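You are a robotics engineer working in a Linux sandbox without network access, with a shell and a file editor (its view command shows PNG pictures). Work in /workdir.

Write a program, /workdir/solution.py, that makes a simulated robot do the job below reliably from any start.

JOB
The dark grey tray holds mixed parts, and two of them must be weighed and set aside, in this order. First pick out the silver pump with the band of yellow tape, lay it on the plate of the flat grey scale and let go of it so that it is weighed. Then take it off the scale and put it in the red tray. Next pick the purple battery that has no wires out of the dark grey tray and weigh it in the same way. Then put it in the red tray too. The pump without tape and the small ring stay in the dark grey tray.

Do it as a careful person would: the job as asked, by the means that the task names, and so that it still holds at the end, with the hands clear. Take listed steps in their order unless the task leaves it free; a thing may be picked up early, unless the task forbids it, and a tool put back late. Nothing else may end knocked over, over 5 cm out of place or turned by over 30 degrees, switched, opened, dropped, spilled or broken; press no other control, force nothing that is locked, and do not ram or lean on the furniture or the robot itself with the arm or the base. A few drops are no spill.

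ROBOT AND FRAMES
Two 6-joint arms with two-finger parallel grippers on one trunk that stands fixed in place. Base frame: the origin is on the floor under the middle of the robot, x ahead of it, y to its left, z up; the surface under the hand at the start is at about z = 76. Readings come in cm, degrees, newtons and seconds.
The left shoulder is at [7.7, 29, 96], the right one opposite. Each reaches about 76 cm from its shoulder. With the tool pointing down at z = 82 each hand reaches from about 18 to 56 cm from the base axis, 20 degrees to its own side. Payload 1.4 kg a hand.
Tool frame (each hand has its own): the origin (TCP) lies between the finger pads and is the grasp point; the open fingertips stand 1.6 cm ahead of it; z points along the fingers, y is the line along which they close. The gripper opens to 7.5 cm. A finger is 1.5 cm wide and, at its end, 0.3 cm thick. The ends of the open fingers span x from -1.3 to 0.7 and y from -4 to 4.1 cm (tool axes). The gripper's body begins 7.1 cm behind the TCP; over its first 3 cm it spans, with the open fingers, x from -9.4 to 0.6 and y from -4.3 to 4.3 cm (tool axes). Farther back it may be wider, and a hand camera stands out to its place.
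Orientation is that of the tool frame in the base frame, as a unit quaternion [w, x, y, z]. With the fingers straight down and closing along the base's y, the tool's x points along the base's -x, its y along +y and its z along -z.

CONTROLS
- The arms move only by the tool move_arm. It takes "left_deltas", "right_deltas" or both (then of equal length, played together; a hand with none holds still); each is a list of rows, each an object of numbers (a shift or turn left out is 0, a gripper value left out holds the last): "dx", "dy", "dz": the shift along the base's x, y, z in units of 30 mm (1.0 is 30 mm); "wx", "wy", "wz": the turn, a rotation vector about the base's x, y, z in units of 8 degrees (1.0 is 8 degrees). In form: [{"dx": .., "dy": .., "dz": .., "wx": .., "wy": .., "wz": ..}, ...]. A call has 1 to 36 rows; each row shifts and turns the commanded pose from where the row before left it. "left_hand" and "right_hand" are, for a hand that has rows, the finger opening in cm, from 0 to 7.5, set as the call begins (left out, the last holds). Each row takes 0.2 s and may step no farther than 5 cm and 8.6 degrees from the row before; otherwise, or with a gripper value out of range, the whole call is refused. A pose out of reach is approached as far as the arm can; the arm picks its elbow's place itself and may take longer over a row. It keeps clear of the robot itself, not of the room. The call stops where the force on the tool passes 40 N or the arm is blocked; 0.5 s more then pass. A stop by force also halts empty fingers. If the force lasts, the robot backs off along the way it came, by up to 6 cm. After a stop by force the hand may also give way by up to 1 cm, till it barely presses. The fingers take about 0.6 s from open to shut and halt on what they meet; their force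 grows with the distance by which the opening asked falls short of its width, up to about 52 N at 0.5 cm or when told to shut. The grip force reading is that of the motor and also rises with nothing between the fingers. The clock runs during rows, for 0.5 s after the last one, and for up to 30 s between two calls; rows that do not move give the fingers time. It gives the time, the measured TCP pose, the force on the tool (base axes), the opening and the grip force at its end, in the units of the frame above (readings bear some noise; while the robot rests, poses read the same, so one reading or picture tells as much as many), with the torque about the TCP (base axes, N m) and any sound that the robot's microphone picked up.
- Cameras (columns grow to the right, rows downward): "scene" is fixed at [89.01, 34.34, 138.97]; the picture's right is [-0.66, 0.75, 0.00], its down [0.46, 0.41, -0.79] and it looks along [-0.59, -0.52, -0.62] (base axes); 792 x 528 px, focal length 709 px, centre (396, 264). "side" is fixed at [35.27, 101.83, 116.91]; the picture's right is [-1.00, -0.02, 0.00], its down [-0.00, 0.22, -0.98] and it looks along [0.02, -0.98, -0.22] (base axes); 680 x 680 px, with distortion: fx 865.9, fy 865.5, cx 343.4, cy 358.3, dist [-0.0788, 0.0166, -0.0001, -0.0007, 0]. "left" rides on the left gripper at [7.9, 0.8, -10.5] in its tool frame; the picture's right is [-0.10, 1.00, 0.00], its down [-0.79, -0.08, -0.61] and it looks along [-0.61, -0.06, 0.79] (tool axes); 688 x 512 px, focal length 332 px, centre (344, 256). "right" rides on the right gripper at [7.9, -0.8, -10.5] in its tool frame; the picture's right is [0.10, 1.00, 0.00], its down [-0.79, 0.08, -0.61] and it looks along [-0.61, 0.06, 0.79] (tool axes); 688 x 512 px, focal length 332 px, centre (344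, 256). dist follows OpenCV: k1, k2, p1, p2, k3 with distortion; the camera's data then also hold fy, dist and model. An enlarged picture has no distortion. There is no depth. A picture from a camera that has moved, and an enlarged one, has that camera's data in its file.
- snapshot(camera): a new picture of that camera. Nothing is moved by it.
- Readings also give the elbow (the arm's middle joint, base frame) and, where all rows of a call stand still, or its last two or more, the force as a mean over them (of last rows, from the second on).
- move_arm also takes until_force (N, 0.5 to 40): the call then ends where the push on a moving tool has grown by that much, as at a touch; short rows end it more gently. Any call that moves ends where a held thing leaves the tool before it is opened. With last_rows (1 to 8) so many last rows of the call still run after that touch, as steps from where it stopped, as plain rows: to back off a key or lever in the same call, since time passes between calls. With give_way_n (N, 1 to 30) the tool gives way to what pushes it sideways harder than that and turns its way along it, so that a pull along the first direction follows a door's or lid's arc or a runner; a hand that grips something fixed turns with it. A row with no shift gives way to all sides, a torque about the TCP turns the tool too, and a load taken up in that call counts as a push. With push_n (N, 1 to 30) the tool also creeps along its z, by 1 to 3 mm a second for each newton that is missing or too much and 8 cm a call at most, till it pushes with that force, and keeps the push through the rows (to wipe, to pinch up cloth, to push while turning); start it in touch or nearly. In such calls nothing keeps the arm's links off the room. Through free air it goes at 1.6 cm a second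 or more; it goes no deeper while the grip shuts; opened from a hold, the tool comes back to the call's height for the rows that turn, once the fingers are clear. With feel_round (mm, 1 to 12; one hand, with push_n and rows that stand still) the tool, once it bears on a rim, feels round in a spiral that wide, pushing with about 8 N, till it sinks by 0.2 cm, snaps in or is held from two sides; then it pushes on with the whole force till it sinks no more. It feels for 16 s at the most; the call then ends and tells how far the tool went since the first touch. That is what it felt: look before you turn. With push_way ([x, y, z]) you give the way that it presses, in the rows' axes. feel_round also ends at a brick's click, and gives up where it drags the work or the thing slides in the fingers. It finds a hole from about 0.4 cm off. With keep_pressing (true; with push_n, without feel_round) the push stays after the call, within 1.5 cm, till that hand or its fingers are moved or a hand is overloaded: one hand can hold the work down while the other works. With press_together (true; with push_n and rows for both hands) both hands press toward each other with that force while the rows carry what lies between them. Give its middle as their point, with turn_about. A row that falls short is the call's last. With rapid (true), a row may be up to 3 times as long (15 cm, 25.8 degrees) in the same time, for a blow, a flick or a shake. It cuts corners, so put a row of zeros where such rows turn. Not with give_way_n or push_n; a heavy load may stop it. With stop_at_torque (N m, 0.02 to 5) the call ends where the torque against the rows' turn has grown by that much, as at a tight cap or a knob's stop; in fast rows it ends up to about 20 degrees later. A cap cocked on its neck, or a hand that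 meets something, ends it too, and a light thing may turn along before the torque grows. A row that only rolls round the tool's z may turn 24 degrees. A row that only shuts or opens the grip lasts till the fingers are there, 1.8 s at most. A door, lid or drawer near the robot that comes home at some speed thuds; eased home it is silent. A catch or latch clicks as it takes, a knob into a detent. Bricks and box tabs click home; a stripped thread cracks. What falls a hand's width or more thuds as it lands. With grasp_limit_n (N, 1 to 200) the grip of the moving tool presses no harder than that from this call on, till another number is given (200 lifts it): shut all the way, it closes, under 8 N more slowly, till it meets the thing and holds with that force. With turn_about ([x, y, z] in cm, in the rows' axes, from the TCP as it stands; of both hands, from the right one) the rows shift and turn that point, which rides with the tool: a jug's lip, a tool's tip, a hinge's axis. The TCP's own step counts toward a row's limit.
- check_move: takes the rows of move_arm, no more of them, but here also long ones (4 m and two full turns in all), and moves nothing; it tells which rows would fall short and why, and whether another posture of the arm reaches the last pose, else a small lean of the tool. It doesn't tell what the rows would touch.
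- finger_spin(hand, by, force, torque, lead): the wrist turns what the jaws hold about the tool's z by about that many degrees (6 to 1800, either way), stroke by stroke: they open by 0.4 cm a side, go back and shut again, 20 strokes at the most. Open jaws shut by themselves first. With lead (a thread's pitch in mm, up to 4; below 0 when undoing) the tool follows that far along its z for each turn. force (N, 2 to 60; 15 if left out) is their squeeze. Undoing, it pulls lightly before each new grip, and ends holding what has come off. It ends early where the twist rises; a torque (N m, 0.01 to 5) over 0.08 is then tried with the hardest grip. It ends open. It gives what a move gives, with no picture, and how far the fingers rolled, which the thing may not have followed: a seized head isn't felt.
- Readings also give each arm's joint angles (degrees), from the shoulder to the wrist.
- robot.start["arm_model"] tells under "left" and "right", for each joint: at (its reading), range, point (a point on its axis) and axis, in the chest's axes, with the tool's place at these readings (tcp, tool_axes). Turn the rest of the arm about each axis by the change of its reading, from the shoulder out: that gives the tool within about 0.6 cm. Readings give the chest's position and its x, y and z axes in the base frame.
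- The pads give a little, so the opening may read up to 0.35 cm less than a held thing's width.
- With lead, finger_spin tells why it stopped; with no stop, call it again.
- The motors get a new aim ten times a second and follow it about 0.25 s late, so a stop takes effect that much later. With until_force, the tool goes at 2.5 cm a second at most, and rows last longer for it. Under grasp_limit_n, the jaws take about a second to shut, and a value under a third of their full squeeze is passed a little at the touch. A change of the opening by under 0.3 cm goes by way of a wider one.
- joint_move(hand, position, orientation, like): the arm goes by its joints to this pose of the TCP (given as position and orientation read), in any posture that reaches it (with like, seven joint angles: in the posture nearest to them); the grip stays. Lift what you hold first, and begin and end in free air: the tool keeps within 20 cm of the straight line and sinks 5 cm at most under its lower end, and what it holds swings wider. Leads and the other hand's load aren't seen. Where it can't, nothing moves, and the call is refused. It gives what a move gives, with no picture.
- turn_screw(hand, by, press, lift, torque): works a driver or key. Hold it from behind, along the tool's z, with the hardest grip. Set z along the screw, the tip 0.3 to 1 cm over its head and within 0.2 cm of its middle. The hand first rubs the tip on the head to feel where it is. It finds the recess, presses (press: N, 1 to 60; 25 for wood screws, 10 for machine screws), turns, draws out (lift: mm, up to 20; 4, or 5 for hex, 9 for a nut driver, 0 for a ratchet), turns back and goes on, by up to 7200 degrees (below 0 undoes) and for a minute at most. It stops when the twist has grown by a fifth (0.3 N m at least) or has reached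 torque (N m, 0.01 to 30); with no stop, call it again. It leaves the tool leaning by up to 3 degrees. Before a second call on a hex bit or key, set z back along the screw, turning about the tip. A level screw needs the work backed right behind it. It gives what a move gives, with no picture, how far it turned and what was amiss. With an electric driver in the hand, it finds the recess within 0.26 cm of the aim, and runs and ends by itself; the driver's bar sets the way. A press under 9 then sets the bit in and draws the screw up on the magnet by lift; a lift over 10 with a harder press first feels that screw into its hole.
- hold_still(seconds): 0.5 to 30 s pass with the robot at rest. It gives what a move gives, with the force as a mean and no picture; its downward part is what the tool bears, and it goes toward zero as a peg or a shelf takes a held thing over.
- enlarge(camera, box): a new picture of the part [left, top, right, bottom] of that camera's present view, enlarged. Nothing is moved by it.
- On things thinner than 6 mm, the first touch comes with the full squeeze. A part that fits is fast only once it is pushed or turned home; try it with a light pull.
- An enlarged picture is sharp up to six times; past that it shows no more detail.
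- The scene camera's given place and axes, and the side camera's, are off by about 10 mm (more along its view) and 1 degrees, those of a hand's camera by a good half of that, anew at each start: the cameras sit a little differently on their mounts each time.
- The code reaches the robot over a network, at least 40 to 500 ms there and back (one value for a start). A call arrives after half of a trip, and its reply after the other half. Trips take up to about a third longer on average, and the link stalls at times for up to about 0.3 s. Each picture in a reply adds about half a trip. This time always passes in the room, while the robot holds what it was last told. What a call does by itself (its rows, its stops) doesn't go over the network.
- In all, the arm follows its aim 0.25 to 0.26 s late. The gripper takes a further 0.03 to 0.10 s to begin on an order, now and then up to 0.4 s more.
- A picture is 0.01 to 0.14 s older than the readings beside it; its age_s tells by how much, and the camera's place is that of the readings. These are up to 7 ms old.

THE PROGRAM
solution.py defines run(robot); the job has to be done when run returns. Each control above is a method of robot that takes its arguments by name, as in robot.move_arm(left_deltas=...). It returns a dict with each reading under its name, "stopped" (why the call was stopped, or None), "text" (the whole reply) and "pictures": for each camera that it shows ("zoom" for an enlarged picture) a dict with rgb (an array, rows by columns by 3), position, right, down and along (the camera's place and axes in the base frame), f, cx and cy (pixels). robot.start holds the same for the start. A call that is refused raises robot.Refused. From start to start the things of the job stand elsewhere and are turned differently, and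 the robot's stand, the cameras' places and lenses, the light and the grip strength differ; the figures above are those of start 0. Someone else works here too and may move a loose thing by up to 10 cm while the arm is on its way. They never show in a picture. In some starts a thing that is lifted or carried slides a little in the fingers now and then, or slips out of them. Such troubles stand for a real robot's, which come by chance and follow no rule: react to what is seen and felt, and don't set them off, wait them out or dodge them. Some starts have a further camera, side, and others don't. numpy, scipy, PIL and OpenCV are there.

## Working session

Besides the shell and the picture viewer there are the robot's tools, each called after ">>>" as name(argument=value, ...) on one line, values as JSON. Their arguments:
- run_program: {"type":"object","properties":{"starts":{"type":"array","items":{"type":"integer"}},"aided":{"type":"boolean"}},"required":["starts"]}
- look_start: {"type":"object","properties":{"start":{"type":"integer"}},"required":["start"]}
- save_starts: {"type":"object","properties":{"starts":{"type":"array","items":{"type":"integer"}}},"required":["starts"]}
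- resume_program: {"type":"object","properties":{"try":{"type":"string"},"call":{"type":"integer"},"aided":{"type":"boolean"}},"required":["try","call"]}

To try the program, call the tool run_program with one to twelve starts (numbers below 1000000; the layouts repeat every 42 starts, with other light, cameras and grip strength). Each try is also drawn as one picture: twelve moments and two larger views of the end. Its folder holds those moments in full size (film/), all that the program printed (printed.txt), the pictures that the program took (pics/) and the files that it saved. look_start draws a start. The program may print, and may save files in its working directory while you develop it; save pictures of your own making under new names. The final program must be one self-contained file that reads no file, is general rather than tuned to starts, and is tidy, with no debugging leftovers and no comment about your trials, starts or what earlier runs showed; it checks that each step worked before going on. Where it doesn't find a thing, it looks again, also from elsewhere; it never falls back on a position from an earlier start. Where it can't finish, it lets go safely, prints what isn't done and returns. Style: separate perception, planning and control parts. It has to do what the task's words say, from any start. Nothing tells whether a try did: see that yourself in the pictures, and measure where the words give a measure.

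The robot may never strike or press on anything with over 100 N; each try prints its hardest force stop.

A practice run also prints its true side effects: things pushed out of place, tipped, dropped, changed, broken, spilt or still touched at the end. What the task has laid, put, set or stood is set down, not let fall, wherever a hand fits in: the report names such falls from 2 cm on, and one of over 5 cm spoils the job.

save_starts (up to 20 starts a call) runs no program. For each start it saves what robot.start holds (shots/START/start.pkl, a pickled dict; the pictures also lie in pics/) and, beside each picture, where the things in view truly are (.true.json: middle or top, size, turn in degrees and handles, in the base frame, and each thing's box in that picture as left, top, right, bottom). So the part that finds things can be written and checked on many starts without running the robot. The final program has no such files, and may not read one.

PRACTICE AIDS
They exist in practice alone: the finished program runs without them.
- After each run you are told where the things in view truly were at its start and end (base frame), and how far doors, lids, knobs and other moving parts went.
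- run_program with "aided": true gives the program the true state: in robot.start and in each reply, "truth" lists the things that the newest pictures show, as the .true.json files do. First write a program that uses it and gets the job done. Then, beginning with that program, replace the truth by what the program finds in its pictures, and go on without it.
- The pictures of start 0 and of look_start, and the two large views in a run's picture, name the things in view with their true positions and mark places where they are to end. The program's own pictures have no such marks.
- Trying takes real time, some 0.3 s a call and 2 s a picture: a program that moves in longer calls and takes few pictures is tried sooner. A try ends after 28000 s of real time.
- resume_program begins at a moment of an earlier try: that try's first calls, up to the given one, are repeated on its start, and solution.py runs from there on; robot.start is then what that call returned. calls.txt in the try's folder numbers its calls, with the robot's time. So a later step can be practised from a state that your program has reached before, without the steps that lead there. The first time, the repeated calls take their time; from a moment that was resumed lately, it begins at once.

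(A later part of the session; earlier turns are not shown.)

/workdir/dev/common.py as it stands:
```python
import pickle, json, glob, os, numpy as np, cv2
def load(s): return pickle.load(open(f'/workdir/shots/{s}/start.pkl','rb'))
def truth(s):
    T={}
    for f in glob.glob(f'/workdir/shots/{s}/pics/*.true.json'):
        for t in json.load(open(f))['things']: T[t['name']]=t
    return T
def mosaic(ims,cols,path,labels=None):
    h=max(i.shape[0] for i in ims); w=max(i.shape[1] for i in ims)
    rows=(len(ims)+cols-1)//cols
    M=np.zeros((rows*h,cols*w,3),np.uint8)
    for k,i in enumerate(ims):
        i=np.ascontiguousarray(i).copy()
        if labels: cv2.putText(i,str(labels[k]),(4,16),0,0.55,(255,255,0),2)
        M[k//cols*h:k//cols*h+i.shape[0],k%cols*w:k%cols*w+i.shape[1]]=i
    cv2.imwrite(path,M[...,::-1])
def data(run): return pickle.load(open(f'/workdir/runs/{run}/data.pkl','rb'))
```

>>> run_program(starts=[5040,5085,5130,5175,5220,5265,5310,5355,5400,5447,5493,5538])

```text
start 5040: the program ran to its end; ended at 359 s after 272 calls; force stops 0; side effects: none; picture: runs/045_start5040/film.png
truly, at the start (base frame, cm): yellow-taped pump middle [45.0, 9.5, 77.5], turned -4.0 degrees; bench scale pan top [54.8, -5.0, 77.8], turned -90.0 degrees; reject tray middle [53.4, -25.7, 78.0], turned 158.0 degrees; bare battery cell middle [50.4, 11.9, 77.0], turned -89.0 degrees; bench scale tare button middle [44.4, -10.5, 77.9], slid to -0.0 (shut 0.0, open 0.2); tester vent valve middle [57.6, 46.3, 80.9], turned to 0.0 degrees (shut 0.0, open 90.0); tester run button middle [57.6, 51.7, 80.2], slid to -0.0 (shut 0.0, open 0.3); bench scale middle [53.0, -5.0, 76.9], turned -90.0 degrees; pump tray middle [45.0, 12.0, 78.0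], turned -90.0 degrees; bare pump middle [44.4, 14.6, 77.5], turned 0.0 degrees; charger power switch middle [57.6, 25.0, 80.5], turned to 0.0 degrees (shut 0.0, open 90.0); charger contact slide middle [64.0, 33.6, 81.4], slid to 1.6 (shut 0.0, open 1.6); spare bottle collar middle [50.6, 16.1, 77.1], turned -90.0 degrees
truly, at the end (base frame, cm): yellow-taped pump middle [52.3, -25.1, 77.5], turned 67.0 degrees; bench scale pan top [54.8, -5.0, 77.8], turned -90.0 degrees; reject tray middle [53.4, -25.7, 78.0], turned 158.0 degrees; bare battery cell middle [55.1, -29.1, 77.0], turned -112.0 degrees; tester vent valve middle [57.6, 46.3, 80.9], turned to 0.0 degrees (shut 0.0, open 90.0); tester run button middle [57.6, 51.7, 80.2], slid to -0.0 (shut 0.0, open 0.3); bare pump middle [44.4, 14.6, 77.5], turned 0.0 degrees; charger power switch middle [57.6, 25.0, 80.5], turned to 0.0 degrees (shut 0.0, open 90.0); pump tray middle [45.0, 12.0, 78.0], turned -90.0 degrees; spare bottle collar middle [50.6, 16.1, 77.1], turned -90.0 degrees; bench scale tare button middle [44.4, -10.5, 77.9], slid to -0.0 (shut 0.0, open 0.2); charger contact slide middle [64.0, 33.6, 81.4], slid to 1.6 (shut 0.0, open 1.6)
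truly, parts that move: bench scale tare button slides from 0 (shut) to 2 (open) mm: -0 at the start, -0 to -0 on the way, -0 at the end; tester vent valve turns from 0 (shut) to 90 (open) degrees: 0 at the start, 0 to 0 on the way, 0 at the end; tester run button slides from 0 (shut) to 3 (open) mm: -0 at the start, -0 to -0 on the way, -0 at the end; charger power switch turns from 0 (shut) to 90 (open) degrees: 0 at the start, 0 to 0 on the way, 0 at the end; charger contact slide slides from 0 (shut) to 16 (open) mm: 16 at the start, 16 to 16 on the way, 16 at the end; red stop button slides from 0 (shut) to 3 (open) mm: -0 at the start, -0 to -0 on the way, -0 at the end; green start button slides from 0 (shut) to 3 (open) mm: -0 at the start, -0 to -0 on the way, -0 at the end; counter zero button slides from 0 (shut) to 3 (open) mm: -0 at the start, -0 to -0 on the way, -0 at the end

start 5085: the program ran to its end; ended at 348 s after 284 calls; force stops 0; side effects: none; picture: runs/045_start5085/film.png
truly, at the start (base frame, cm): yellow-taped pump middle [50.0, 9.5, 77.5], turned -4.0 degrees; bench scale pan top [59.8, -5.0, 77.8], turned -90.0 degrees; reject tray middle [49.5, -29.4, 78.0], turned 154.0 degrees; bare battery cell middle [55.4, 11.9, 77.0], turned -89.0 degrees; bench scale tare button middle [49.4, -10.5, 77.9], slid to -0.0 (shut 0.0, open 0.2); bench scale middle [58.0, -5.0, 76.9], turned -90.0 degrees; tester vent valve middle [62.6, 46.3, 80.9], turned to 0.0 degrees (shut 0.0, open 90.0); tester run button middle [62.6, 51.7, 80.2], slid to -0.0 (shut 0.0, open 0.3); pump tray middle [50.0, 12.0, 78.0], turned -90.0 degrees; bare pump middle [49.4, 14.6, 77.5], turned 0.0 degrees; charger power switch middle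 [62.6, 25.0, 80.5], turned to 0.0 degrees (shut 0.0, open 90.0)
truly, at the end (base frame, cm): yellow-taped pump middle [48.8, -28.4, 77.5], turned 63.0 degrees; bench scale pan top [59.8, -5.0, 77.8], turned -90.0 degrees; reject tray middle [49.5, -29.4, 78.0], turned 154.0 degrees; bare battery cell middle [50.5, -32.3, 77.0], turned 64.0 degrees; bare pump middle [49.4, 14.6, 77.5], turned 0.0 degrees; tester vent valve middle [62.6, 46.3, 80.9], turned to 0.0 degrees (shut 0.0, open 90.0); pump tray middle [50.0, 12.0, 78.0], turned -90.0 degrees; charger power switch middle [62.6, 25.0, 80.5], turned to 0.0 degrees (shut 0.0, open 90.0); bench scale tare button middle [49.4, -10.5, 77.9], slid to -0.0 (shut 0.0, open 0.2); spare bottle collar middle [55.6, 16.1, 77.1], turned -90.0 degrees
truly, parts that move: bench scale tare button slides from 0 (shut) to 2 (open) mm: -0 at the start, -0 to -0 on the way, -0 at the end; tester vent valve turns from 0 (shut) to 90 (open) degrees: 0 at the start, 0 to 0 on the way, 0 at the end; tester run button slides from 0 (shut) to 3 (open) mm: -0 at the start, -0 to -0 on the way, -0 at the end; charger power switch turns from 0 (shut) to 90 (open) degrees: 0 at the start, 0 to 0 on the way, 0 at the end; charger contact slide slides from 0 (shut) to 16 (open) mm: 16 at the start, 16 to 16 on the way, 16 at the end; red stop button slides from 0 (shut) to 3 (open) mm: -0 at the start, -0 to -0 on the way, -0 at the end; green start button slides from 0 (shut) to 3 (open) mm: -0 at the start, -0 to -0 on the way, -0 at the end

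start 5130: the program ran to its end; ended at 360 s after 285 calls; force stops 0; side effects: none; picture: runs/045_start5130/film.png
truly, at the start (base frame, cm): yellow-taped pump middle [45.0, 14.5, 77.5], turned -4.0 degrees; bench scale pan top [54.8, 0.0, 77.8], turned -90.0 degrees; reject tray middle [57.7, -18.5, 78.0], turned -67.0 degrees; bare battery cell middle [50.4, 16.9, 77.0], turned -89.0 degrees; bench scale tare button middle [44.4, -5.5, 77.9], slid to -0.0 (shut 0.0, open 0.2); bench scale middle [53.0, 0.0, 76.9], turned -90.0 degrees; pump tray middle [45.0, 17.0, 78.0], turned -90.0 degrees; tester vent valve middle [57.6, 51.3, 80.9], turned to 0.0 degrees (shut 0.0, open 90.0); bare pump middle [44.4, 19.6, 77.5], turned 0.0 degrees; tester run button middle [57.6, 56.7, 80.2], slid to -0.0 (shut 0.0, open 0.3); charger power switch middle [57.6, 30.0, 80.5], turned to 0.0 degrees (shut 0.0, open 90.0); spare bottle collar middle [50.6, 21.1, 77.1], turned -90.0 degrees; charger contact slide middle [64.0, 38.6, 81.4], slid to 1.6 (shut 0.0, open 1.6)
truly, at the end (base frame, cm): yellow-taped pump middle [58.4, -18.5, 77.5], turned 22.0 degrees; bench scale pan top [54.8, 0.0, 77.8], turned -90.0 degrees; reject tray middle [57.7, -18.5, 78.0], turned -67.0 degrees; bare battery cell middle [54.4, -16.5, 77.0], turned -157.0 degrees; bare pump middle [44.4, 19.6, 77.5], turned 0.0 degrees; pump tray middle [45.0, 17.0, 78.0], turned -90.0 degrees; charger power switch middle [57.6, 30.0, 80.5], turned to 0.0 degrees (shut 0.0, open 90.0); spare bottle collar middle [50.6, 21.1, 77.1], turned -90.0 degrees; charger contact slide middle [64.0, 38.6, 81.4], slid to 1.6 (shut 0.0, open 1.6); bench scale tare button middle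 [44.4, -5.5, 77.9], slid to -0.0 (shut 0.0, open 0.2)
truly, parts that move: bench scale tare button slides from 0 (shut) to 2 (open) mm: -0 at the start, -0 to -0 on the way, -0 at the end; tester vent valve turns from 0 (shut) to 90 (open) degrees: 0 at the start, 0 to 0 on the way, 0 at the end; tester run button slides from 0 (shut) to 3 (open) mm: -0 at the start, -0 to -0 on the way, -0 at the end; charger power switch turns from 0 (shut) to 90 (open) degrees: 0 at the start, 0 to 0 on the way, 0 at the end; charger contact slide slides from 0 (shut) to 16 (open) mm: 16 at the start, 16 to 16 on the way, 16 at the end; green start button slides from 0 (shut) to 3 (open) mm: -0 at the start, -0 to -0 on the way, -0 at the end; red stop button slides from 0 (shut) to 3 (open) mm: -0 at the start, -0 to -0 on the way, -0 at the end; line mains switch turns from 0 (shut) to 90 (open) degrees: 90 at the start, 90 to 90 on the way, 90 at the end
Trying anew with the bare battery: it is not where it was

start 5175: the program ran to its end; ended at 346 s after 290 calls; force stops 0; side effects: none; picture: runs/045_start5175/film.png
truly, at the start (base frame, cm): yellow-taped pump middle [45.0, 14.5, 77.5], turned -4.0 degrees; bench scale pan top [54.8, 0.0, 77.8], turned -90.0 degrees; reject tray middle [48.7, -21.3, 78.0], turned 141.0 degrees; bare battery cell middle [50.4, 16.9, 77.0], turned -89.0 degrees; bare pump middle [44.4, 19.6, 77.5], turned 0.0 degrees; bench scale tare button middle [44.4, -5.5, 77.9], slid to -0.0 (shut 0.0, open 0.2); pump tray middle [45.0, 17.0, 78.0], turned -90.0 degrees; spare bottle collar middle [50.6, 21.1, 77.1], turned -90.0 degrees; bench scale middle [53.0, 0.0, 76.9], turned -90.0 degrees; charger power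 switch middle [57.6, 30.0, 80.5], turned to 0.0 degrees (shut 0.0, open 90.0); black cell lead middle [69.2, 10.6, 76.3]
truly, at the end (base frame, cm): yellow-taped pump middle [48.0, -20.2, 77.5], turned 51.0 degrees; bench scale pan top [54.8, 0.0, 77.8], turned -90.0 degrees; reject tray middle [48.7, -21.3, 78.0], turned 141.0 degrees; bare battery cell middle [49.1, -24.6, 77.0], turned -129.0 degrees; bare pump middle [44.4, 19.6, 77.5], turned 0.0 degrees; pump tray middle [45.0, 17.0, 78.0], turned -90.0 degrees; tester vent valve middle [57.6, 51.3, 80.9], turned to 0.0 degrees (shut 0.0, open 90.0); charger power switch middle [57.6, 30.0, 80.5], turned to 0.0 degrees (shut 0.0, open 90.0); spare bottle collar middle [50.6, 21.1, 77.1], turned -90.0 degrees; tester run button middle [57.6, 56.7, 80.2], slid to -0.0 (shut 0.0, open 0.3); charger contact slide middle [64.0, 38.6, 81.4], slid to 1.6 (shut 0.0, open 1.6); bench scale tare button middle [44.4, -5.5, 77.9], slid to -0.0 (shut 0.0, open 0.2)
truly, parts that move: bench scale tare button slides from 0 (shut) to 2 (open) mm: -0 at the start, -0 to -0 on the way, -0 at the end; charger power switch turns from 0 (shut) to 90 (open) degrees: 0 at the start, 0 to 0 on the way, 0 at the end; tester vent valve turns from 0 (shut) to 90 (open) degrees: 0 at the start, 0 to 0 on the way, 0 at the end; tester run button slides from 0 (shut) to 3 (open) mm: -0 at the start, -0 to -0 on the way, -0 at the end; charger contact slide slides from 0 (shut) to 16 (open) mm: 16 at the start, 16 to 16 on the way, 16 at the end
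Trying anew with the bare battery: it is not where it was

start 5220: the program ran to its end; ended at 295 s after 255 calls; force stops 0; side effects: none; picture: runs/045_start5220/film.png
truly, at the start (base frame, cm): yellow-taped pump middle [28.6, 35.0, 77.5], turned 41.0 degrees; bench scale pan top [45.8, 31.7, 77.8], turned -45.0 degrees; reject tray middle [45.3, 3.6, 78.0], turned -86.0 degrees; bare battery cell middle [30.8, 40.5, 77.0], turned -44.0 degrees; bare pump middle [24.6, 38.2, 77.5], turned 45.0 degrees; pump tray middle [26.9, 36.8, 78.0], turned -45.0 degrees; spare bottle collar middle [27.9, 43.6, 77.1], turned -45.0 degrees; charger power switch middle [26.6, 54.9, 80.5], turned to 0.0 degrees (shut 0.0, open 90.0); bench scale middle [44.5, 30.4, 76.9], turned -45.0 degrees; bench scale tare button middle [42.4, 20.4, 77.9], slid to -0.0 (shut 0.0, open 0.2); charger contact slide middle [25.0, 65.5, 81.4], slid to 1.6 (shut 0.0, open 1.6); black cell lead middle [48.5, 49.4, 76.3]; red cell lead middle [46.9, 52.9, 76.4]; laid-out set's battery cell middle [51.9, 46.9, 76.7], turned 135.0 degrees; black motor lead middle [47.4, 55.7, 76.9]; laid-out set's switch panel middle [44.9, 59.0, 76.4], turned 45.0 degrees
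truly, at the end (base frame, cm): yellow-taped pump middle [45.6, 4.7, 77.5], turned 4.0 degrees; bench scale pan top [45.8, 31.7, 77.8], turned -45.0 degrees; reject tray middle [45.3, 3.6, 78.0], turned -86.0 degrees; bare battery cell middle [43.3, 1.1, 77.0], turned 3.0 degrees; bare pump middle [24.6, 38.2, 77.5], turned 45.0 degrees; pump tray middle [26.9, 36.8, 78.0], turned -45.0 degrees; spare bottle collar middle [27.9, 43.6, 77.1], turned -45.0 degrees; charger power switch middle [26.6, 54.9, 80.5], turned to 0.0 degrees (shut 0.0, open 90.0); bench scale middle [44.5, 30.4, 76.9], turned -45.0 degrees; charger contact slide middle [25.0, 65.5, 81.4], slid to 1.6 (shut 0.0, open 1.6); bench scale tare button middle [42.4, 20.4, 77.9], slid to -0.0 (shut 0.0, open 0.2); black cell lead middle [48.5, 49.4, 76.3]; red cell lead middle [46.9, 52.9, 76.4]; black motor lead middle [47.4, 55.7, 76.9]; laid-out set's battery cell middle [51.9, 46.9, 76.7], turned 135.0 degrees; laid-out set's switch panel middle [44.9, 59.0, 76.4], turned 45.0 degrees
truly, parts that move: charger power switch turns from 0 (shut) to 90 (open) degrees: 0 at the start, 0 to 0 on the way, 0 at the end; bench scale tare button slides from 0 (shut) to 2 (open) mm: -0 at the start, -0 to -0 on the way, -0 at the end; charger contact slide slides from 0 (shut) to 16 (open) mm: 16 at the start, 16 to 16 on the way, 16 at the end
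Trying anew with the taped pump: it is not where it was

start 5265: the program ran to its end; ended at 387 s after 282 calls; force stops 0; side effects: none; picture: runs/045_start5265/film.png
truly, at the start (base frame, cm): yellow-taped pump middle [45.0, 9.5, 77.5], turned -4.0 degrees; bench scale pan top [54.8, -5.0, 77.8], turned -90.0 degrees; reject tray middle [44.0, -24.5, 78.0], turned -43.0 degrees; bare battery cell middle [50.4, 11.9, 77.0], turned -89.0 degrees; bare pump middle [44.4, 14.6, 77.5], turned 0.0 degrees; bench scale tare button middle [44.4, -10.5, 77.9], slid to -0.0 (shut 0.0, open 0.2); pump tray middle [45.0, 12.0, 78.0], turned -90.0 degrees; spare bottle collar middle [50.6, 16.1, 77.1], turned -90.0 degrees; bench scale middle [53.0, -5.0, 76.9], turned -90.0 degrees; charger power switch middle [57.6, 25.0, 80.5], turned to 0.0 degrees (shut 0.0, open 90.0); charger contact slide middle [64.0, 33.6, 81.4], slid to 1.6 (shut 0.0, open 1.6)
truly, at the end (base frame, cm): yellow-taped pump middle [43.2, -23.3, 77.5], turned 47.0 degrees; bench scale pan top [54.8, -5.0, 77.8], turned -90.0 degrees; reject tray middle [44.0, -24.5, 78.0], turned -43.0 degrees; bare battery cell middle [44.4, -28.1, 77.0], turned -133.0 degrees; tester vent valve middle [57.6, 46.3, 80.9], turned to 0.0 degrees (shut 0.0, open 90.0); bare pump middle [44.4, 14.6, 77.5], turned 0.0 degrees; charger power switch middle [57.6, 25.0, 80.5], turned to 0.0 degrees (shut 0.0, open 90.0); pump tray middle [45.0, 12.0, 78.0], turned -90.0 degrees; spare bottle collar middle [50.6, 16.1, 77.1], turned -90.0 degrees; bench scale tare button middle [44.4, -10.5, 77.9], slid to -0.0 (shut 0.0, open 0.2); charger contact slide middle [64.0, 33.6, 81.4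], slid to 1.6 (shut 0.0, open 1.6)
truly, parts that move: bench scale tare button slides from 0 (shut) to 2 (open) mm: -0 at the start, -0 to -0 on the way, -0 at the end; charger power switch turns from 0 (shut) to 90 (open) degrees: 0 at the start, 0 to 0 on the way, 0 at the end; charger contact slide slides from 0 (shut) to 16 (open) mm: 16 at the start, 16 to 16 on the way, 16 at the end; tester vent valve turns from 0 (shut) to 90 (open) degrees: 0 at the start, 0 to 0 on the way, 0 at the end; tester run button slides from 0 (shut) to 3 (open) mm: -0 at the start, -0 to -0 on the way, -0 at the end

start 5310: the program ran to its end; ended at 338 s after 277 calls; force stops 0; side effects: none; picture: runs/045_start5310/film.png
truly, at the start (base frame, cm): yellow-taped pump middle [45.0, 4.5, 77.5], turned -4.0 degrees; bench scale pan top [54.8, -10.0, 77.8], turned -90.0 degrees; reject tray middle [47.8, -40.2, 78.0], turned -55.0 degrees; bare battery cell middle [50.4, 6.9, 77.0], turned -89.0 degrees; bench scale tare button middle [44.4, -15.5, 77.9], slid to -0.0 (shut 0.0, open 0.2); bench scale middle [53.0, -10.0, 76.9], turned -90.0 degrees; tester vent valve middle [57.6, 41.3, 80.9], turned to 0.0 degrees (shut 0.0, open 90.0); tester run button middle [57.6, 46.7, 80.2], slid to -0.0 (shut 0.0, open 0.3); pump tray middle [45.0, 7.0, 78.0], turned -90.0 degrees; bare pump middle [44.4, 9.6, 77.5], turned 0.0 degrees; charger power switch middle [57.6, 20.0, 80.5], turned to 0.0 degrees (shut 0.0, open 90.0); charger contact slide middle [64.0, 28.6, 81.4], slid to 1.6 (shut 0.0, open 1.6); tester clamp slide middle [65.2, 56.4, 81.9], slid to 2.0 (shut 0.0, open 2.0); laid-out set's intake weight middle [69.9, -20.8, 76.7], turned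 90.0 degrees; spare bottle collar middle [50.6, 11.1, 77.1], turned -90.0 degrees; intake tube middle [70.7, -15.7, 76.8]
truly, at the end (base frame, cm): yellow-taped pump middle [47.5, -39.1, 77.5], turned 35.0 degrees; bench scale pan top [54.8, -10.0, 77.8], turned -90.0 degrees; reject tray middle [47.8, -40.2, 78.0], turned -55.0 degrees; bare battery cell middle [47.1, -43.6, 77.0], turned -146.0 degrees; tester vent valve middle [57.6, 41.3, 80.9], turned to 0.0 degrees (shut 0.0, open 90.0); tester run button middle [57.6, 46.7, 80.2], slid to -0.0 (shut 0.0, open 0.3); bench scale tare button middle [44.4, -15.5, 77.9], slid to -0.0 (shut 0.0, open 0.2); charger power switch middle [57.6, 20.0, 80.5], turned to 0.0 degrees (shut 0.0, open 90.0); bare pump middle [44.4, 9.6, 77.5], turned 0.0 degrees; charger contact slide middle [64.0, 28.6, 81.4], slid to 1.6 (shut 0.0, open 1.6); spare bottle collar middle [50.6, 11.1, 77.1], turned -90.0 degrees; pump tray middle [45.0, 7.0, 78.0], turned -90.0 degrees; tester clamp slide middle [65.2, 56.4, 81.9], slid to 2.0 (shut 0.0, open 2.0)
truly, parts that move: bench scale tare button slides from 0 (shut) to 2 (open) mm: -0 at the start, -0 to -0 on the way, -0 at the end; tester vent valve turns from 0 (shut) to 90 (open) degrees: 0 at the start, 0 to 0 on the way, 0 at the end; tester run button slides from 0 (shut) to 3 (open) mm: -0 at the start, -0 to -0 on the way, -0 at the end; charger power switch turns from 0 (shut) to 90 (open) degrees: 0 at the start, 0 to 0 on the way, 0 at the end; charger contact slide slides from 0 (shut) to 16 (open) mm: 16 at the start, 16 to 16 on the way, 16 at the end; tester clamp slide slides from 0 (shut) to 20 (open) mm: 20 at the start, 20 to 20 on the way, 20 at the end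; counter zero button slides from 0 (shut) to 3 (open) mm: -0 at the start, -0 to -0 on the way, -0 at the end; red stop button slides from 0 (shut) to 3 (open) mm: -0 at the start, -0 to -0 on the way, -0 at the end

start 5355: the program ran to its end; ended at 350 s after 265 calls; force stops 0; side effects: none; picture: runs/045_start5355/film.png
truly, at the start (base frame, cm): yellow-taped pump middle [50.0, 9.5, 77.5], turned -4.0 degrees; bench scale pan top [59.8, -5.0, 77.8], turned -90.0 degrees; reject tray middle [59.9, -31.1, 78.0], turned 46.0 degrees; bare battery cell middle [55.4, 11.9, 77.0], turned -89.0 degrees; bench scale tare button middle [49.4, -10.5, 77.9], slid to -0.0 (shut 0.0, open 0.2); bench scale middle [58.0, -5.0, 76.9], turned -90.0 degrees; pump tray middle [50.0, 12.0, 78.0], turned -90.0 degrees; tester vent valve middle [62.6, 46.3, 80.9], turned to 0.0 degrees (shut 0.0, open 90.0); bare pump middle [49.4, 14.6, 77.5], turned 0.0 degrees; tester run button middle [62.6, 51.7, 80.2], slid to -0.0 (shut 0.0, open 0.3); charger power switch middle [62.6, 25.0, 80.5], turned to 0.0 degrees (shut 0.0, open 90.0); spare bottle collar middle [55.6, 16.1, 77.1], turned -90.0 degrees
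truly, at the end (base frame, cm): yellow-taped pump middle [59.7, -32.4, 77.5], turned -44.0 degrees; bench scale pan top [59.8, -5.0, 77.8], turned -90.0 degrees; reject tray middle [59.9, -31.1, 78.0], turned 46.0 degrees; bare battery cell middle [59.8, -27.8, 77.0], turned -44.0 degrees; bare pump middle [49.4, 14.6, 77.5], turned 0.0 degrees; tester vent valve middle [62.6, 46.3, 80.9], turned to 0.0 degrees (shut 0.0, open 90.0); tester run button middle [62.6, 51.7, 80.2], slid to -0.0 (shut 0.0, open 0.3); pump tray middle [50.0, 12.0, 78.0], turned -90.0 degrees; charger power switch middle [62.6, 25.0, 80.5], turned to 0.0 degrees (shut 0.0, open 90.0); bench scale tare button middle [49.4, -10.5, 77.9], slid to -0.0 (shut 0.0, open 0.2); spare bottle collar middle [55.6, 16.1, 77.1], turned -90.0 degrees
truly, parts that move: bench scale tare button slides from 0 (shut) to 2 (open) mm: -0 at the start, -0 to -0 on the way, -0 at the end; tester vent valve turns from 0 (shut) to 90 (open) degrees: 0 at the start, 0 to 0 on the way, 0 at the end; tester run button slides from 0 (shut) to 3 (open) mm: -0 at the start, -0 to -0 on the way, -0 at the end; charger power switch turns from 0 (shut) to 90 (open) degrees: 0 at the start, 0 to 0 on the way, 0 at the end; counter zero button slides from 0 (shut) to 3 (open) mm: -0 at the start, -0 to -0 on the way, -0 at the end; red stop button slides from 0 (shut) to 3 (open) mm: -0 at the start, -0 to -0 on the way, -0 at the end; green start button slides from 0 (shut) to 3 (open) mm: -0 at the start, -0 to -0 on the way, -0 at the end; charger contact slide slides from 0 (shut) to 16 (open) mm: 16 at the start, 16 to 16 on the way, 16 at the end

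start 5400: the program ran to its end; ended at 416 s after 289 calls; force stops 0; side effects: none; picture: runs/045_start5400/film.png
truly, at the start (base frame, cm): yellow-taped pump middle [50.0, 9.5, 77.5], turned -4.0 degrees; bench scale pan top [59.8, -5.0, 77.8], turned -90.0 degrees; reject tray middle [54.3, -33.4, 78.0], turned -8.0 degrees; bare battery cell middle [55.4, 11.9, 77.0], turned -89.0 degrees; bare pump middle [49.4, 14.6, 77.5], turned 0.0 degrees; bench scale tare button middle [49.4, -10.5, 77.9], slid to -0.0 (shut 0.0, open 0.2); pump tray middle [50.0, 12.0, 78.0], turned -90.0 degrees; spare bottle collar middle [55.6, 16.1, 77.1], turned -90.0 degrees; bench scale middle [58.0, -5.0, 76.9], turned -90.0 degrees; charger power switch middle [62.6, 25.0, 80.5], turned to 0.0 degrees (shut 0.0, open 90.0)
truly, at the end (base frame, cm): yellow-taped pump middle [55.7, -32.9, 77.5], turned 67.0 degrees; bench scale pan top [59.8, -5.0, 77.8], turned -90.0 degrees; reject tray middle [54.3, -33.4, 78.0], turned -8.0 degrees; bare battery cell middle [52.5, -31.0, 77.0], turned 83.0 degrees; bare pump middle [49.4, 14.6, 77.5], turned 0.0 degrees; pump tray middle [50.0, 12.0, 78.0], turned -90.0 degrees; charger power switch middle [62.6, 25.0, 80.5], turned to 0.0 degrees (shut 0.0, open 90.0); bench scale tare button middle [49.4, -10.5, 77.9], slid to -0.0 (shut 0.0, open 0.2); spare bottle collar middle [55.6, 16.1, 77.1], turned -90.0 degrees
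truly, parts that move: bench scale tare button slides from 0 (shut) to 2 (open) mm: -0 at the start, -0 to -0 on the way, -0 at the end; charger power switch turns from 0 (shut) to 90 (open) degrees: 0 at the start, 0 to 0 on the way, 0 at the end; tester vent valve turns from 0 (shut) to 90 (open) degrees: 0 at the start, 0 to 0 on the way, 0 at the end; tester run button slides from 0 (shut) to 3 (open) mm: -0 at the start, -0 to -0 on the way, -0 at the end; counter zero button slides from 0 (shut) to 3 (open) mm: -0 at the start, -0 to -0 on the way, -0 at the end; red stop button slides from 0 (shut) to 3 (open) mm: -0 at the start, -0 to -0 on the way, -0 at the end; charger contact slide slides from 0 (shut) to 16 (open) mm: 16 at the start, 16 to 16 on the way, 16 at the end; green start button slides from 0 (shut) to 3 (open) mm: -0 at the start, -0 to -0 on the way, -0 at the end

start 5447: the program ran to its end; ended at 365 s after 270 calls; force stops 0; side effects: none; picture: runs/045_start5447/film.png
truly, at the start (base frame, cm): yellow-taped pump middle [50.0, 9.5, 77.5], turned -4.0 degrees; bench scale pan top [59.8, -5.0, 77.8], turned -90.0 degrees; reject tray middle [48.9, -26.0, 78.0], turned 125.0 degrees; bare battery cell middle [55.4, 11.9, 77.0], turned -89.0 degrees; bench scale tare button middle [49.4, -10.5, 77.9], slid to -0.0 (shut 0.0, open 0.2); bench scale middle [58.0, -5.0, 76.9], turned -90.0 degrees; tester vent valve middle [62.6, 46.3, 80.9], turned to 0.0 degrees (shut 0.0, open 90.0); pump tray middle [50.0, 12.0, 78.0], turned -90.0 degrees; bare pump middle [49.4, 14.6, 77.5], turned 0.0 degrees; charger power switch middle [62.6, 25.0, 80.5], turned to 0.0 degrees (shut 0.0, open 90.0)
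truly, at the end (base frame, cm): yellow-taped pump middle [48.7, -24.9, 77.5], turned 34.0 degrees; bench scale pan top [59.8, -5.0, 77.8], turned -90.0 degrees; reject tray middle [48.9, -26.0, 78.0], turned 125.0 degrees; bare battery cell middle [48.6, -29.6, 77.0], turned -146.0 degrees; bare pump middle [49.4, 14.6, 77.5], turned 0.0 degrees; pump tray middle [50.0, 12.0, 78.0], turned -90.0 degrees; charger power switch middle [62.6, 25.0, 80.5], turned to 0.0 degrees (shut 0.0, open 90.0); bench scale tare button middle [49.4, -10.5, 77.9], slid to -0.0 (shut 0.0, open 0.2); spare bottle collar middle [55.6, 16.1, 77.1], turned -90.0 degrees
truly, parts that move: bench scale tare button slides from 0 (shut) to 2 (open) mm: -0 at the start, -0 to -0 on the way, -0 at the end; tester vent valve turns from 0 (shut) to 90 (open) degrees: 0 at the start, 0 to 0 on the way, 0 at the end; charger power switch turns from 0 (shut) to 90 (open) degrees: 0 at the start, 0 to 0 on the way, 0 at the end; tester run button slides from 0 (shut) to 3 (open) mm: -0 at the start, -0 to -0 on the way, -0 at the end; charger contact slide slides from 0 (shut) to 16 (open) mm: 16 at the start, 16 to 16 on the way, 16 at the end

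start 5493: the program ran to its end; ended at 373 s after 309 calls; force stops 0; side effects: none; picture: runs/045_start5493/film.png
truly, at the start (base frame, cm): yellow-taped pump middle [50.0, 14.5, 77.5], turned -4.0 degrees; bench scale pan top [59.8, 0.0, 77.8], turned -90.0 degrees; reject tray middle [36.3, -17.0, 78.0], turned -134.0 degrees; bare battery cell middle [55.4, 16.9, 77.0], turned -89.0 degrees; bench scale tare button middle [49.4, -5.5, 77.9], slid to -0.0 (shut 0.0, open 0.2); bench scale middle [58.0, 0.0, 76.9], turned -90.0 degrees; tester vent valve middle [62.6, 51.3, 80.9], turned to 0.0 degrees (shut 0.0, open 90.0); bare pump middle [49.4, 19.6, 77.5], turned 0.0 degrees; pump tray middle [50.0, 17.0, 78.0], turned -90.0 degrees; tester run button middle [62.6, 56.7, 80.2], slid to -0.0 (shut 0.0, open 0.3)
truly, at the end (base frame, cm): yellow-taped pump middle [35.8, -18.5, 77.5], turned -45.0 degrees; bench scale pan top [59.8, 0.0, 77.8], turned -90.0 degrees; reject tray middle [36.3, -17.0, 78.0], turned -134.0 degrees; bare battery cell middle [39.4, -17.0, 77.0], turned -44.0 degrees; bare pump middle [49.4, 19.6, 77.5], turned 0.0 degrees; pump tray middle [50.0, 17.0, 78.0], turned -90.0 degrees; spare bottle collar middle [55.6, 21.1, 77.1], turned -90.0 degrees; tester vent valve middle [62.6, 51.3, 80.9], turned to 0.0 degrees (shut 0.0, open 90.0); charger power switch middle [62.6, 30.0, 80.5], turned to 0.0 degrees (shut 0.0, open 90.0); tester run button middle [62.6, 56.7, 80.2], slid to -0.0 (shut 0.0, open 0.3); charger contact slide middle [69.0, 38.6, 81.4], slid to 1.6 (shut 0.0, open 1.6)
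truly, parts that move: bench scale tare button slides from 0 (shut) to 2 (open) mm: -0 at the start, -0 to -0 on the way, -0 at the end; tester vent valve turns from 0 (shut) to 90 (open) degrees: 0 at the start, 0 to 0 on the way, 0 at the end; tester run button slides from 0 (shut) to 3 (open) mm: -0 at the start, -0 to -0 on the way, -0 at the end; charger power switch turns from 0 (shut) to 90 (open) degrees: 0 at the start, 0 to 0 on the way, 0 at the end; charger contact slide slides from 0 (shut) to 16 (open) mm: 16 at the start, 16 to 16 on the way, 16 at the end
Trying anew with the bare battery: it is not where it was
Trying anew with the bare battery: it is not where it was

start 5538: the program ran to its end; ended at 892 s after 610 calls; force stops 0; side effects: none; picture: runs/045_start5538/film.png
truly, at the start (base frame, cm): yellow-taped pump middle [45.0, 9.5, 77.5], turned -4.0 degrees; bench scale pan top [54.8, -5.0, 77.8], turned -90.0 degrees; reject tray middle [54.1, -29.5, 78.0], turned 10.0 degrees; bare battery cell middle [50.4, 11.9, 77.0], turned -89.0 degrees; bench scale tare button middle [44.4, -10.5, 77.9], slid to -0.0 (shut 0.0, open 0.2); bench scale middle [53.0, -5.0, 76.9], turned -90.0 degrees; tester vent valve middle [57.6, 46.3, 80.9], turned to 0.0 degrees (shut 0.0, open 90.0); tester run button middle [57.6, 51.7, 80.2], slid to -0.0 (shut 0.0, open 0.3); pump tray middle [45.0, 12.0, 78.0], turned -90.0 degrees; bare pump middle [44.4, 14.6, 77.5], turned 0.0 degrees; charger power switch middle [57.6, 25.0, 80.5], turned to 0.0 degrees (shut 0.0, open 90.0); charger contact slide middle [64.0, 33.6, 81.4], slid to 1.6 (shut 0.0, open 1.6); spare bottle collar middle [50.6, 16.1, 77.1], turned -90.0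 degrees
truly, at the end (base frame, cm): yellow-taped pump middle [52.9, -30.3, 77.5], turned -80.0 degrees; bench scale pan top [54.8, -5.0, 77.8], turned -90.0 degrees; reject tray middle [54.1, -29.5, 78.0], turned 10.0 degrees; bare battery cell middle [56.8, -31.5, 77.0], turned 99.0 degrees; tester vent valve middle [57.6, 46.3, 80.9], turned to 0.0 degrees (shut 0.0, open 90.0); bare pump middle [44.2, 13.4, 77.5], turned -1.0 degrees; charger power switch middle [57.6, 25.0, 80.5], turned to 0.0 degrees (shut 0.0, open 90.0); pump tray middle [45.0, 12.0, 78.0], turned -90.0 degrees; spare bottle collar middle [50.6, 16.1, 77.1], turned -90.0 degrees; bench scale tare button middle [44.4, -10.5, 77.9], slid to -0.0 (shut 0.0, open 0.2); charger contact slide middle [64.0, 33.6, 81.4], slid to 1.6 (shut 0.0, open 1.6)
truly, parts that move: bench scale tare button slides from 0 (shut) to 2 (open) mm: -0 at the start, -0 to -0 on the way, -0 at the end; tester vent valve turns from 0 (shut) to 90 (open) degrees: 0 at the start, 0 to 0 on the way, 0 at the end; tester run button slides from 0 (shut) to 3 (open) mm: -0 at the start, -0 to -0 on the way, -0 at the end; charger power switch turns from 0 (shut) to 90 (open) degrees: 0 at the start, 0 to 0 on the way, 0 at the end; charger contact slide slides from 0 (shut) to 16 (open) mm: 16 at the start, 16 to 16 on the way, 16 at the end; red stop button slides from 0 (shut) to 3 (open) mm: -0 at the start, -0 to -0 on the way, -0 at the end; counter zero button slides from 0 (shut) to 3 (open) mm: -0 at the start, -0 to -0 on the way, -0 at the end; green start button slides from 0 (shut) to 3 (open) mm: -0 at the start, -0 to -0 on the way, -0 at the end
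Trying anew with the taped pump: stopped in row 7 (left hand): the held thing left the tool; the commanded pose is now the measured one
```

```bash
cd /workdir/dev; cat wg.py; python3 wg.py 045_start5040 045_start5085 045_start5130 045_start5175 045_start5220 045_start5265; cp /tmp/a.png /tmp/w1.png; python3 wg.py 045_start5310 045_start5355 045_start5400 045_start5447 045_start5493 045_start5538; cp /tmp/a.png /tmp/w2.png; cat seq2.py
```

```text
"""Mosaic of the pictures taken after each hands-off wait."""
from common import *; import sys,re
ims=[];lab=[];cols=5
for run in sys.argv[1:]:
    d=f'/workdir/runs/{run}'; calls=[l.split() for l in open(d+'/calls.txt')]
    pics=sorted(p for p in glob.glob(d+'/pics/*.png') if not os.path.basename(p).startswith('000'))
    shots=[k for k,c in enumerate(calls) if c[3] in('snapshot','enlarge')]
    assert len(shots)==len(pics),(run,len(shots),len(pics))
    got=[(pics[shots.index(k+1)],c[1]) for k,c in enumerate(calls) if c[3]=='hold_still' and calls[k-2][3]!='hold_still' and calls[k+2][3]!='hold_still']
    print(run,len(got),[t for _,t in got])
    for k in range(cols):
        if k<len(got):
            im=cv2.imread(got[k][0])[:400,60:628,::-1]; ims.append(cv2.resize(im,(369,260),interpolation=cv2.INTER_AREA)); lab.append(f'{run[9:]} t={got[k][1]}')
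        else: ims.append(np.zeros((260,369,3),np.uint8)); lab.append('')
mosaic(ims,cols,'/tmp/a.png',lab)
045_start5040 5 ['105.7', '185.6', '263.4', '342.2', '347.7']
045_start5085 5 ['107.4', '183.3', '268.4', '332.2', '337.0']
045_start5130 5 ['103.1', '176.1', '256.8', '343.6', '348.9']
045_start5175 5 ['101.6', '188.3', '257.6', '330.4', '335.3']
045_start5220 5 ['91.4', '159.3', '221.1', '283.8', '288.8']
045_start5265 5 ['113.8', '201.8', '279.8', '370.5', '376.0']
045_start5310 5 ['108.6', '180.4', '259.3', '322.3', '327.3']
045_start5355 5 ['110.1', '180.7', '263.0', '332.9', '338.1']
045_start5400 5 ['124.2', '208.6', '298.7', '397.9', '403.7']
045_start5447 5 ['120.6', '190.5', '266.9', '348.6', '354.1']
045_start5493 5 ['95.2', '176.1', '258.9', '357.9', '362.9']
045_start5538 5 ['175.2', '264.9', '358.2', '450.5', '456.8']
"""Smaller mosaic of every n-th picture of a run between two times."""
from common import *; import sys
run,t0,t1,n=sys.argv[1],float(sys.argv[2]),float(sys.argv[3]),int(sys.argv[4])
d=f'/workdir/runs/{run}'; calls=[l.split() for l in open(d+'/calls.txt')]
pics=sorted(p for p in glob.glob(d+'/pics/*.png') if not os.path.basename(p).startswith('000'))
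shots=[c for c in calls if c[3] in('snapshot','enlarge')]
got=[(p,c) for p,c in zip(pics,shots) if t0<=float(c[1])<=t1][::n]
mosaic([cv2.resize(cv2.imread(p)[:360,104:584,::-1],(200,150),interpolation=cv2.INTER_AREA) for p,c in got],8,'/tmp/a.png',[f'{c[1]} {p[-9:-4].strip("_")[0]}' for p,c in got])
```

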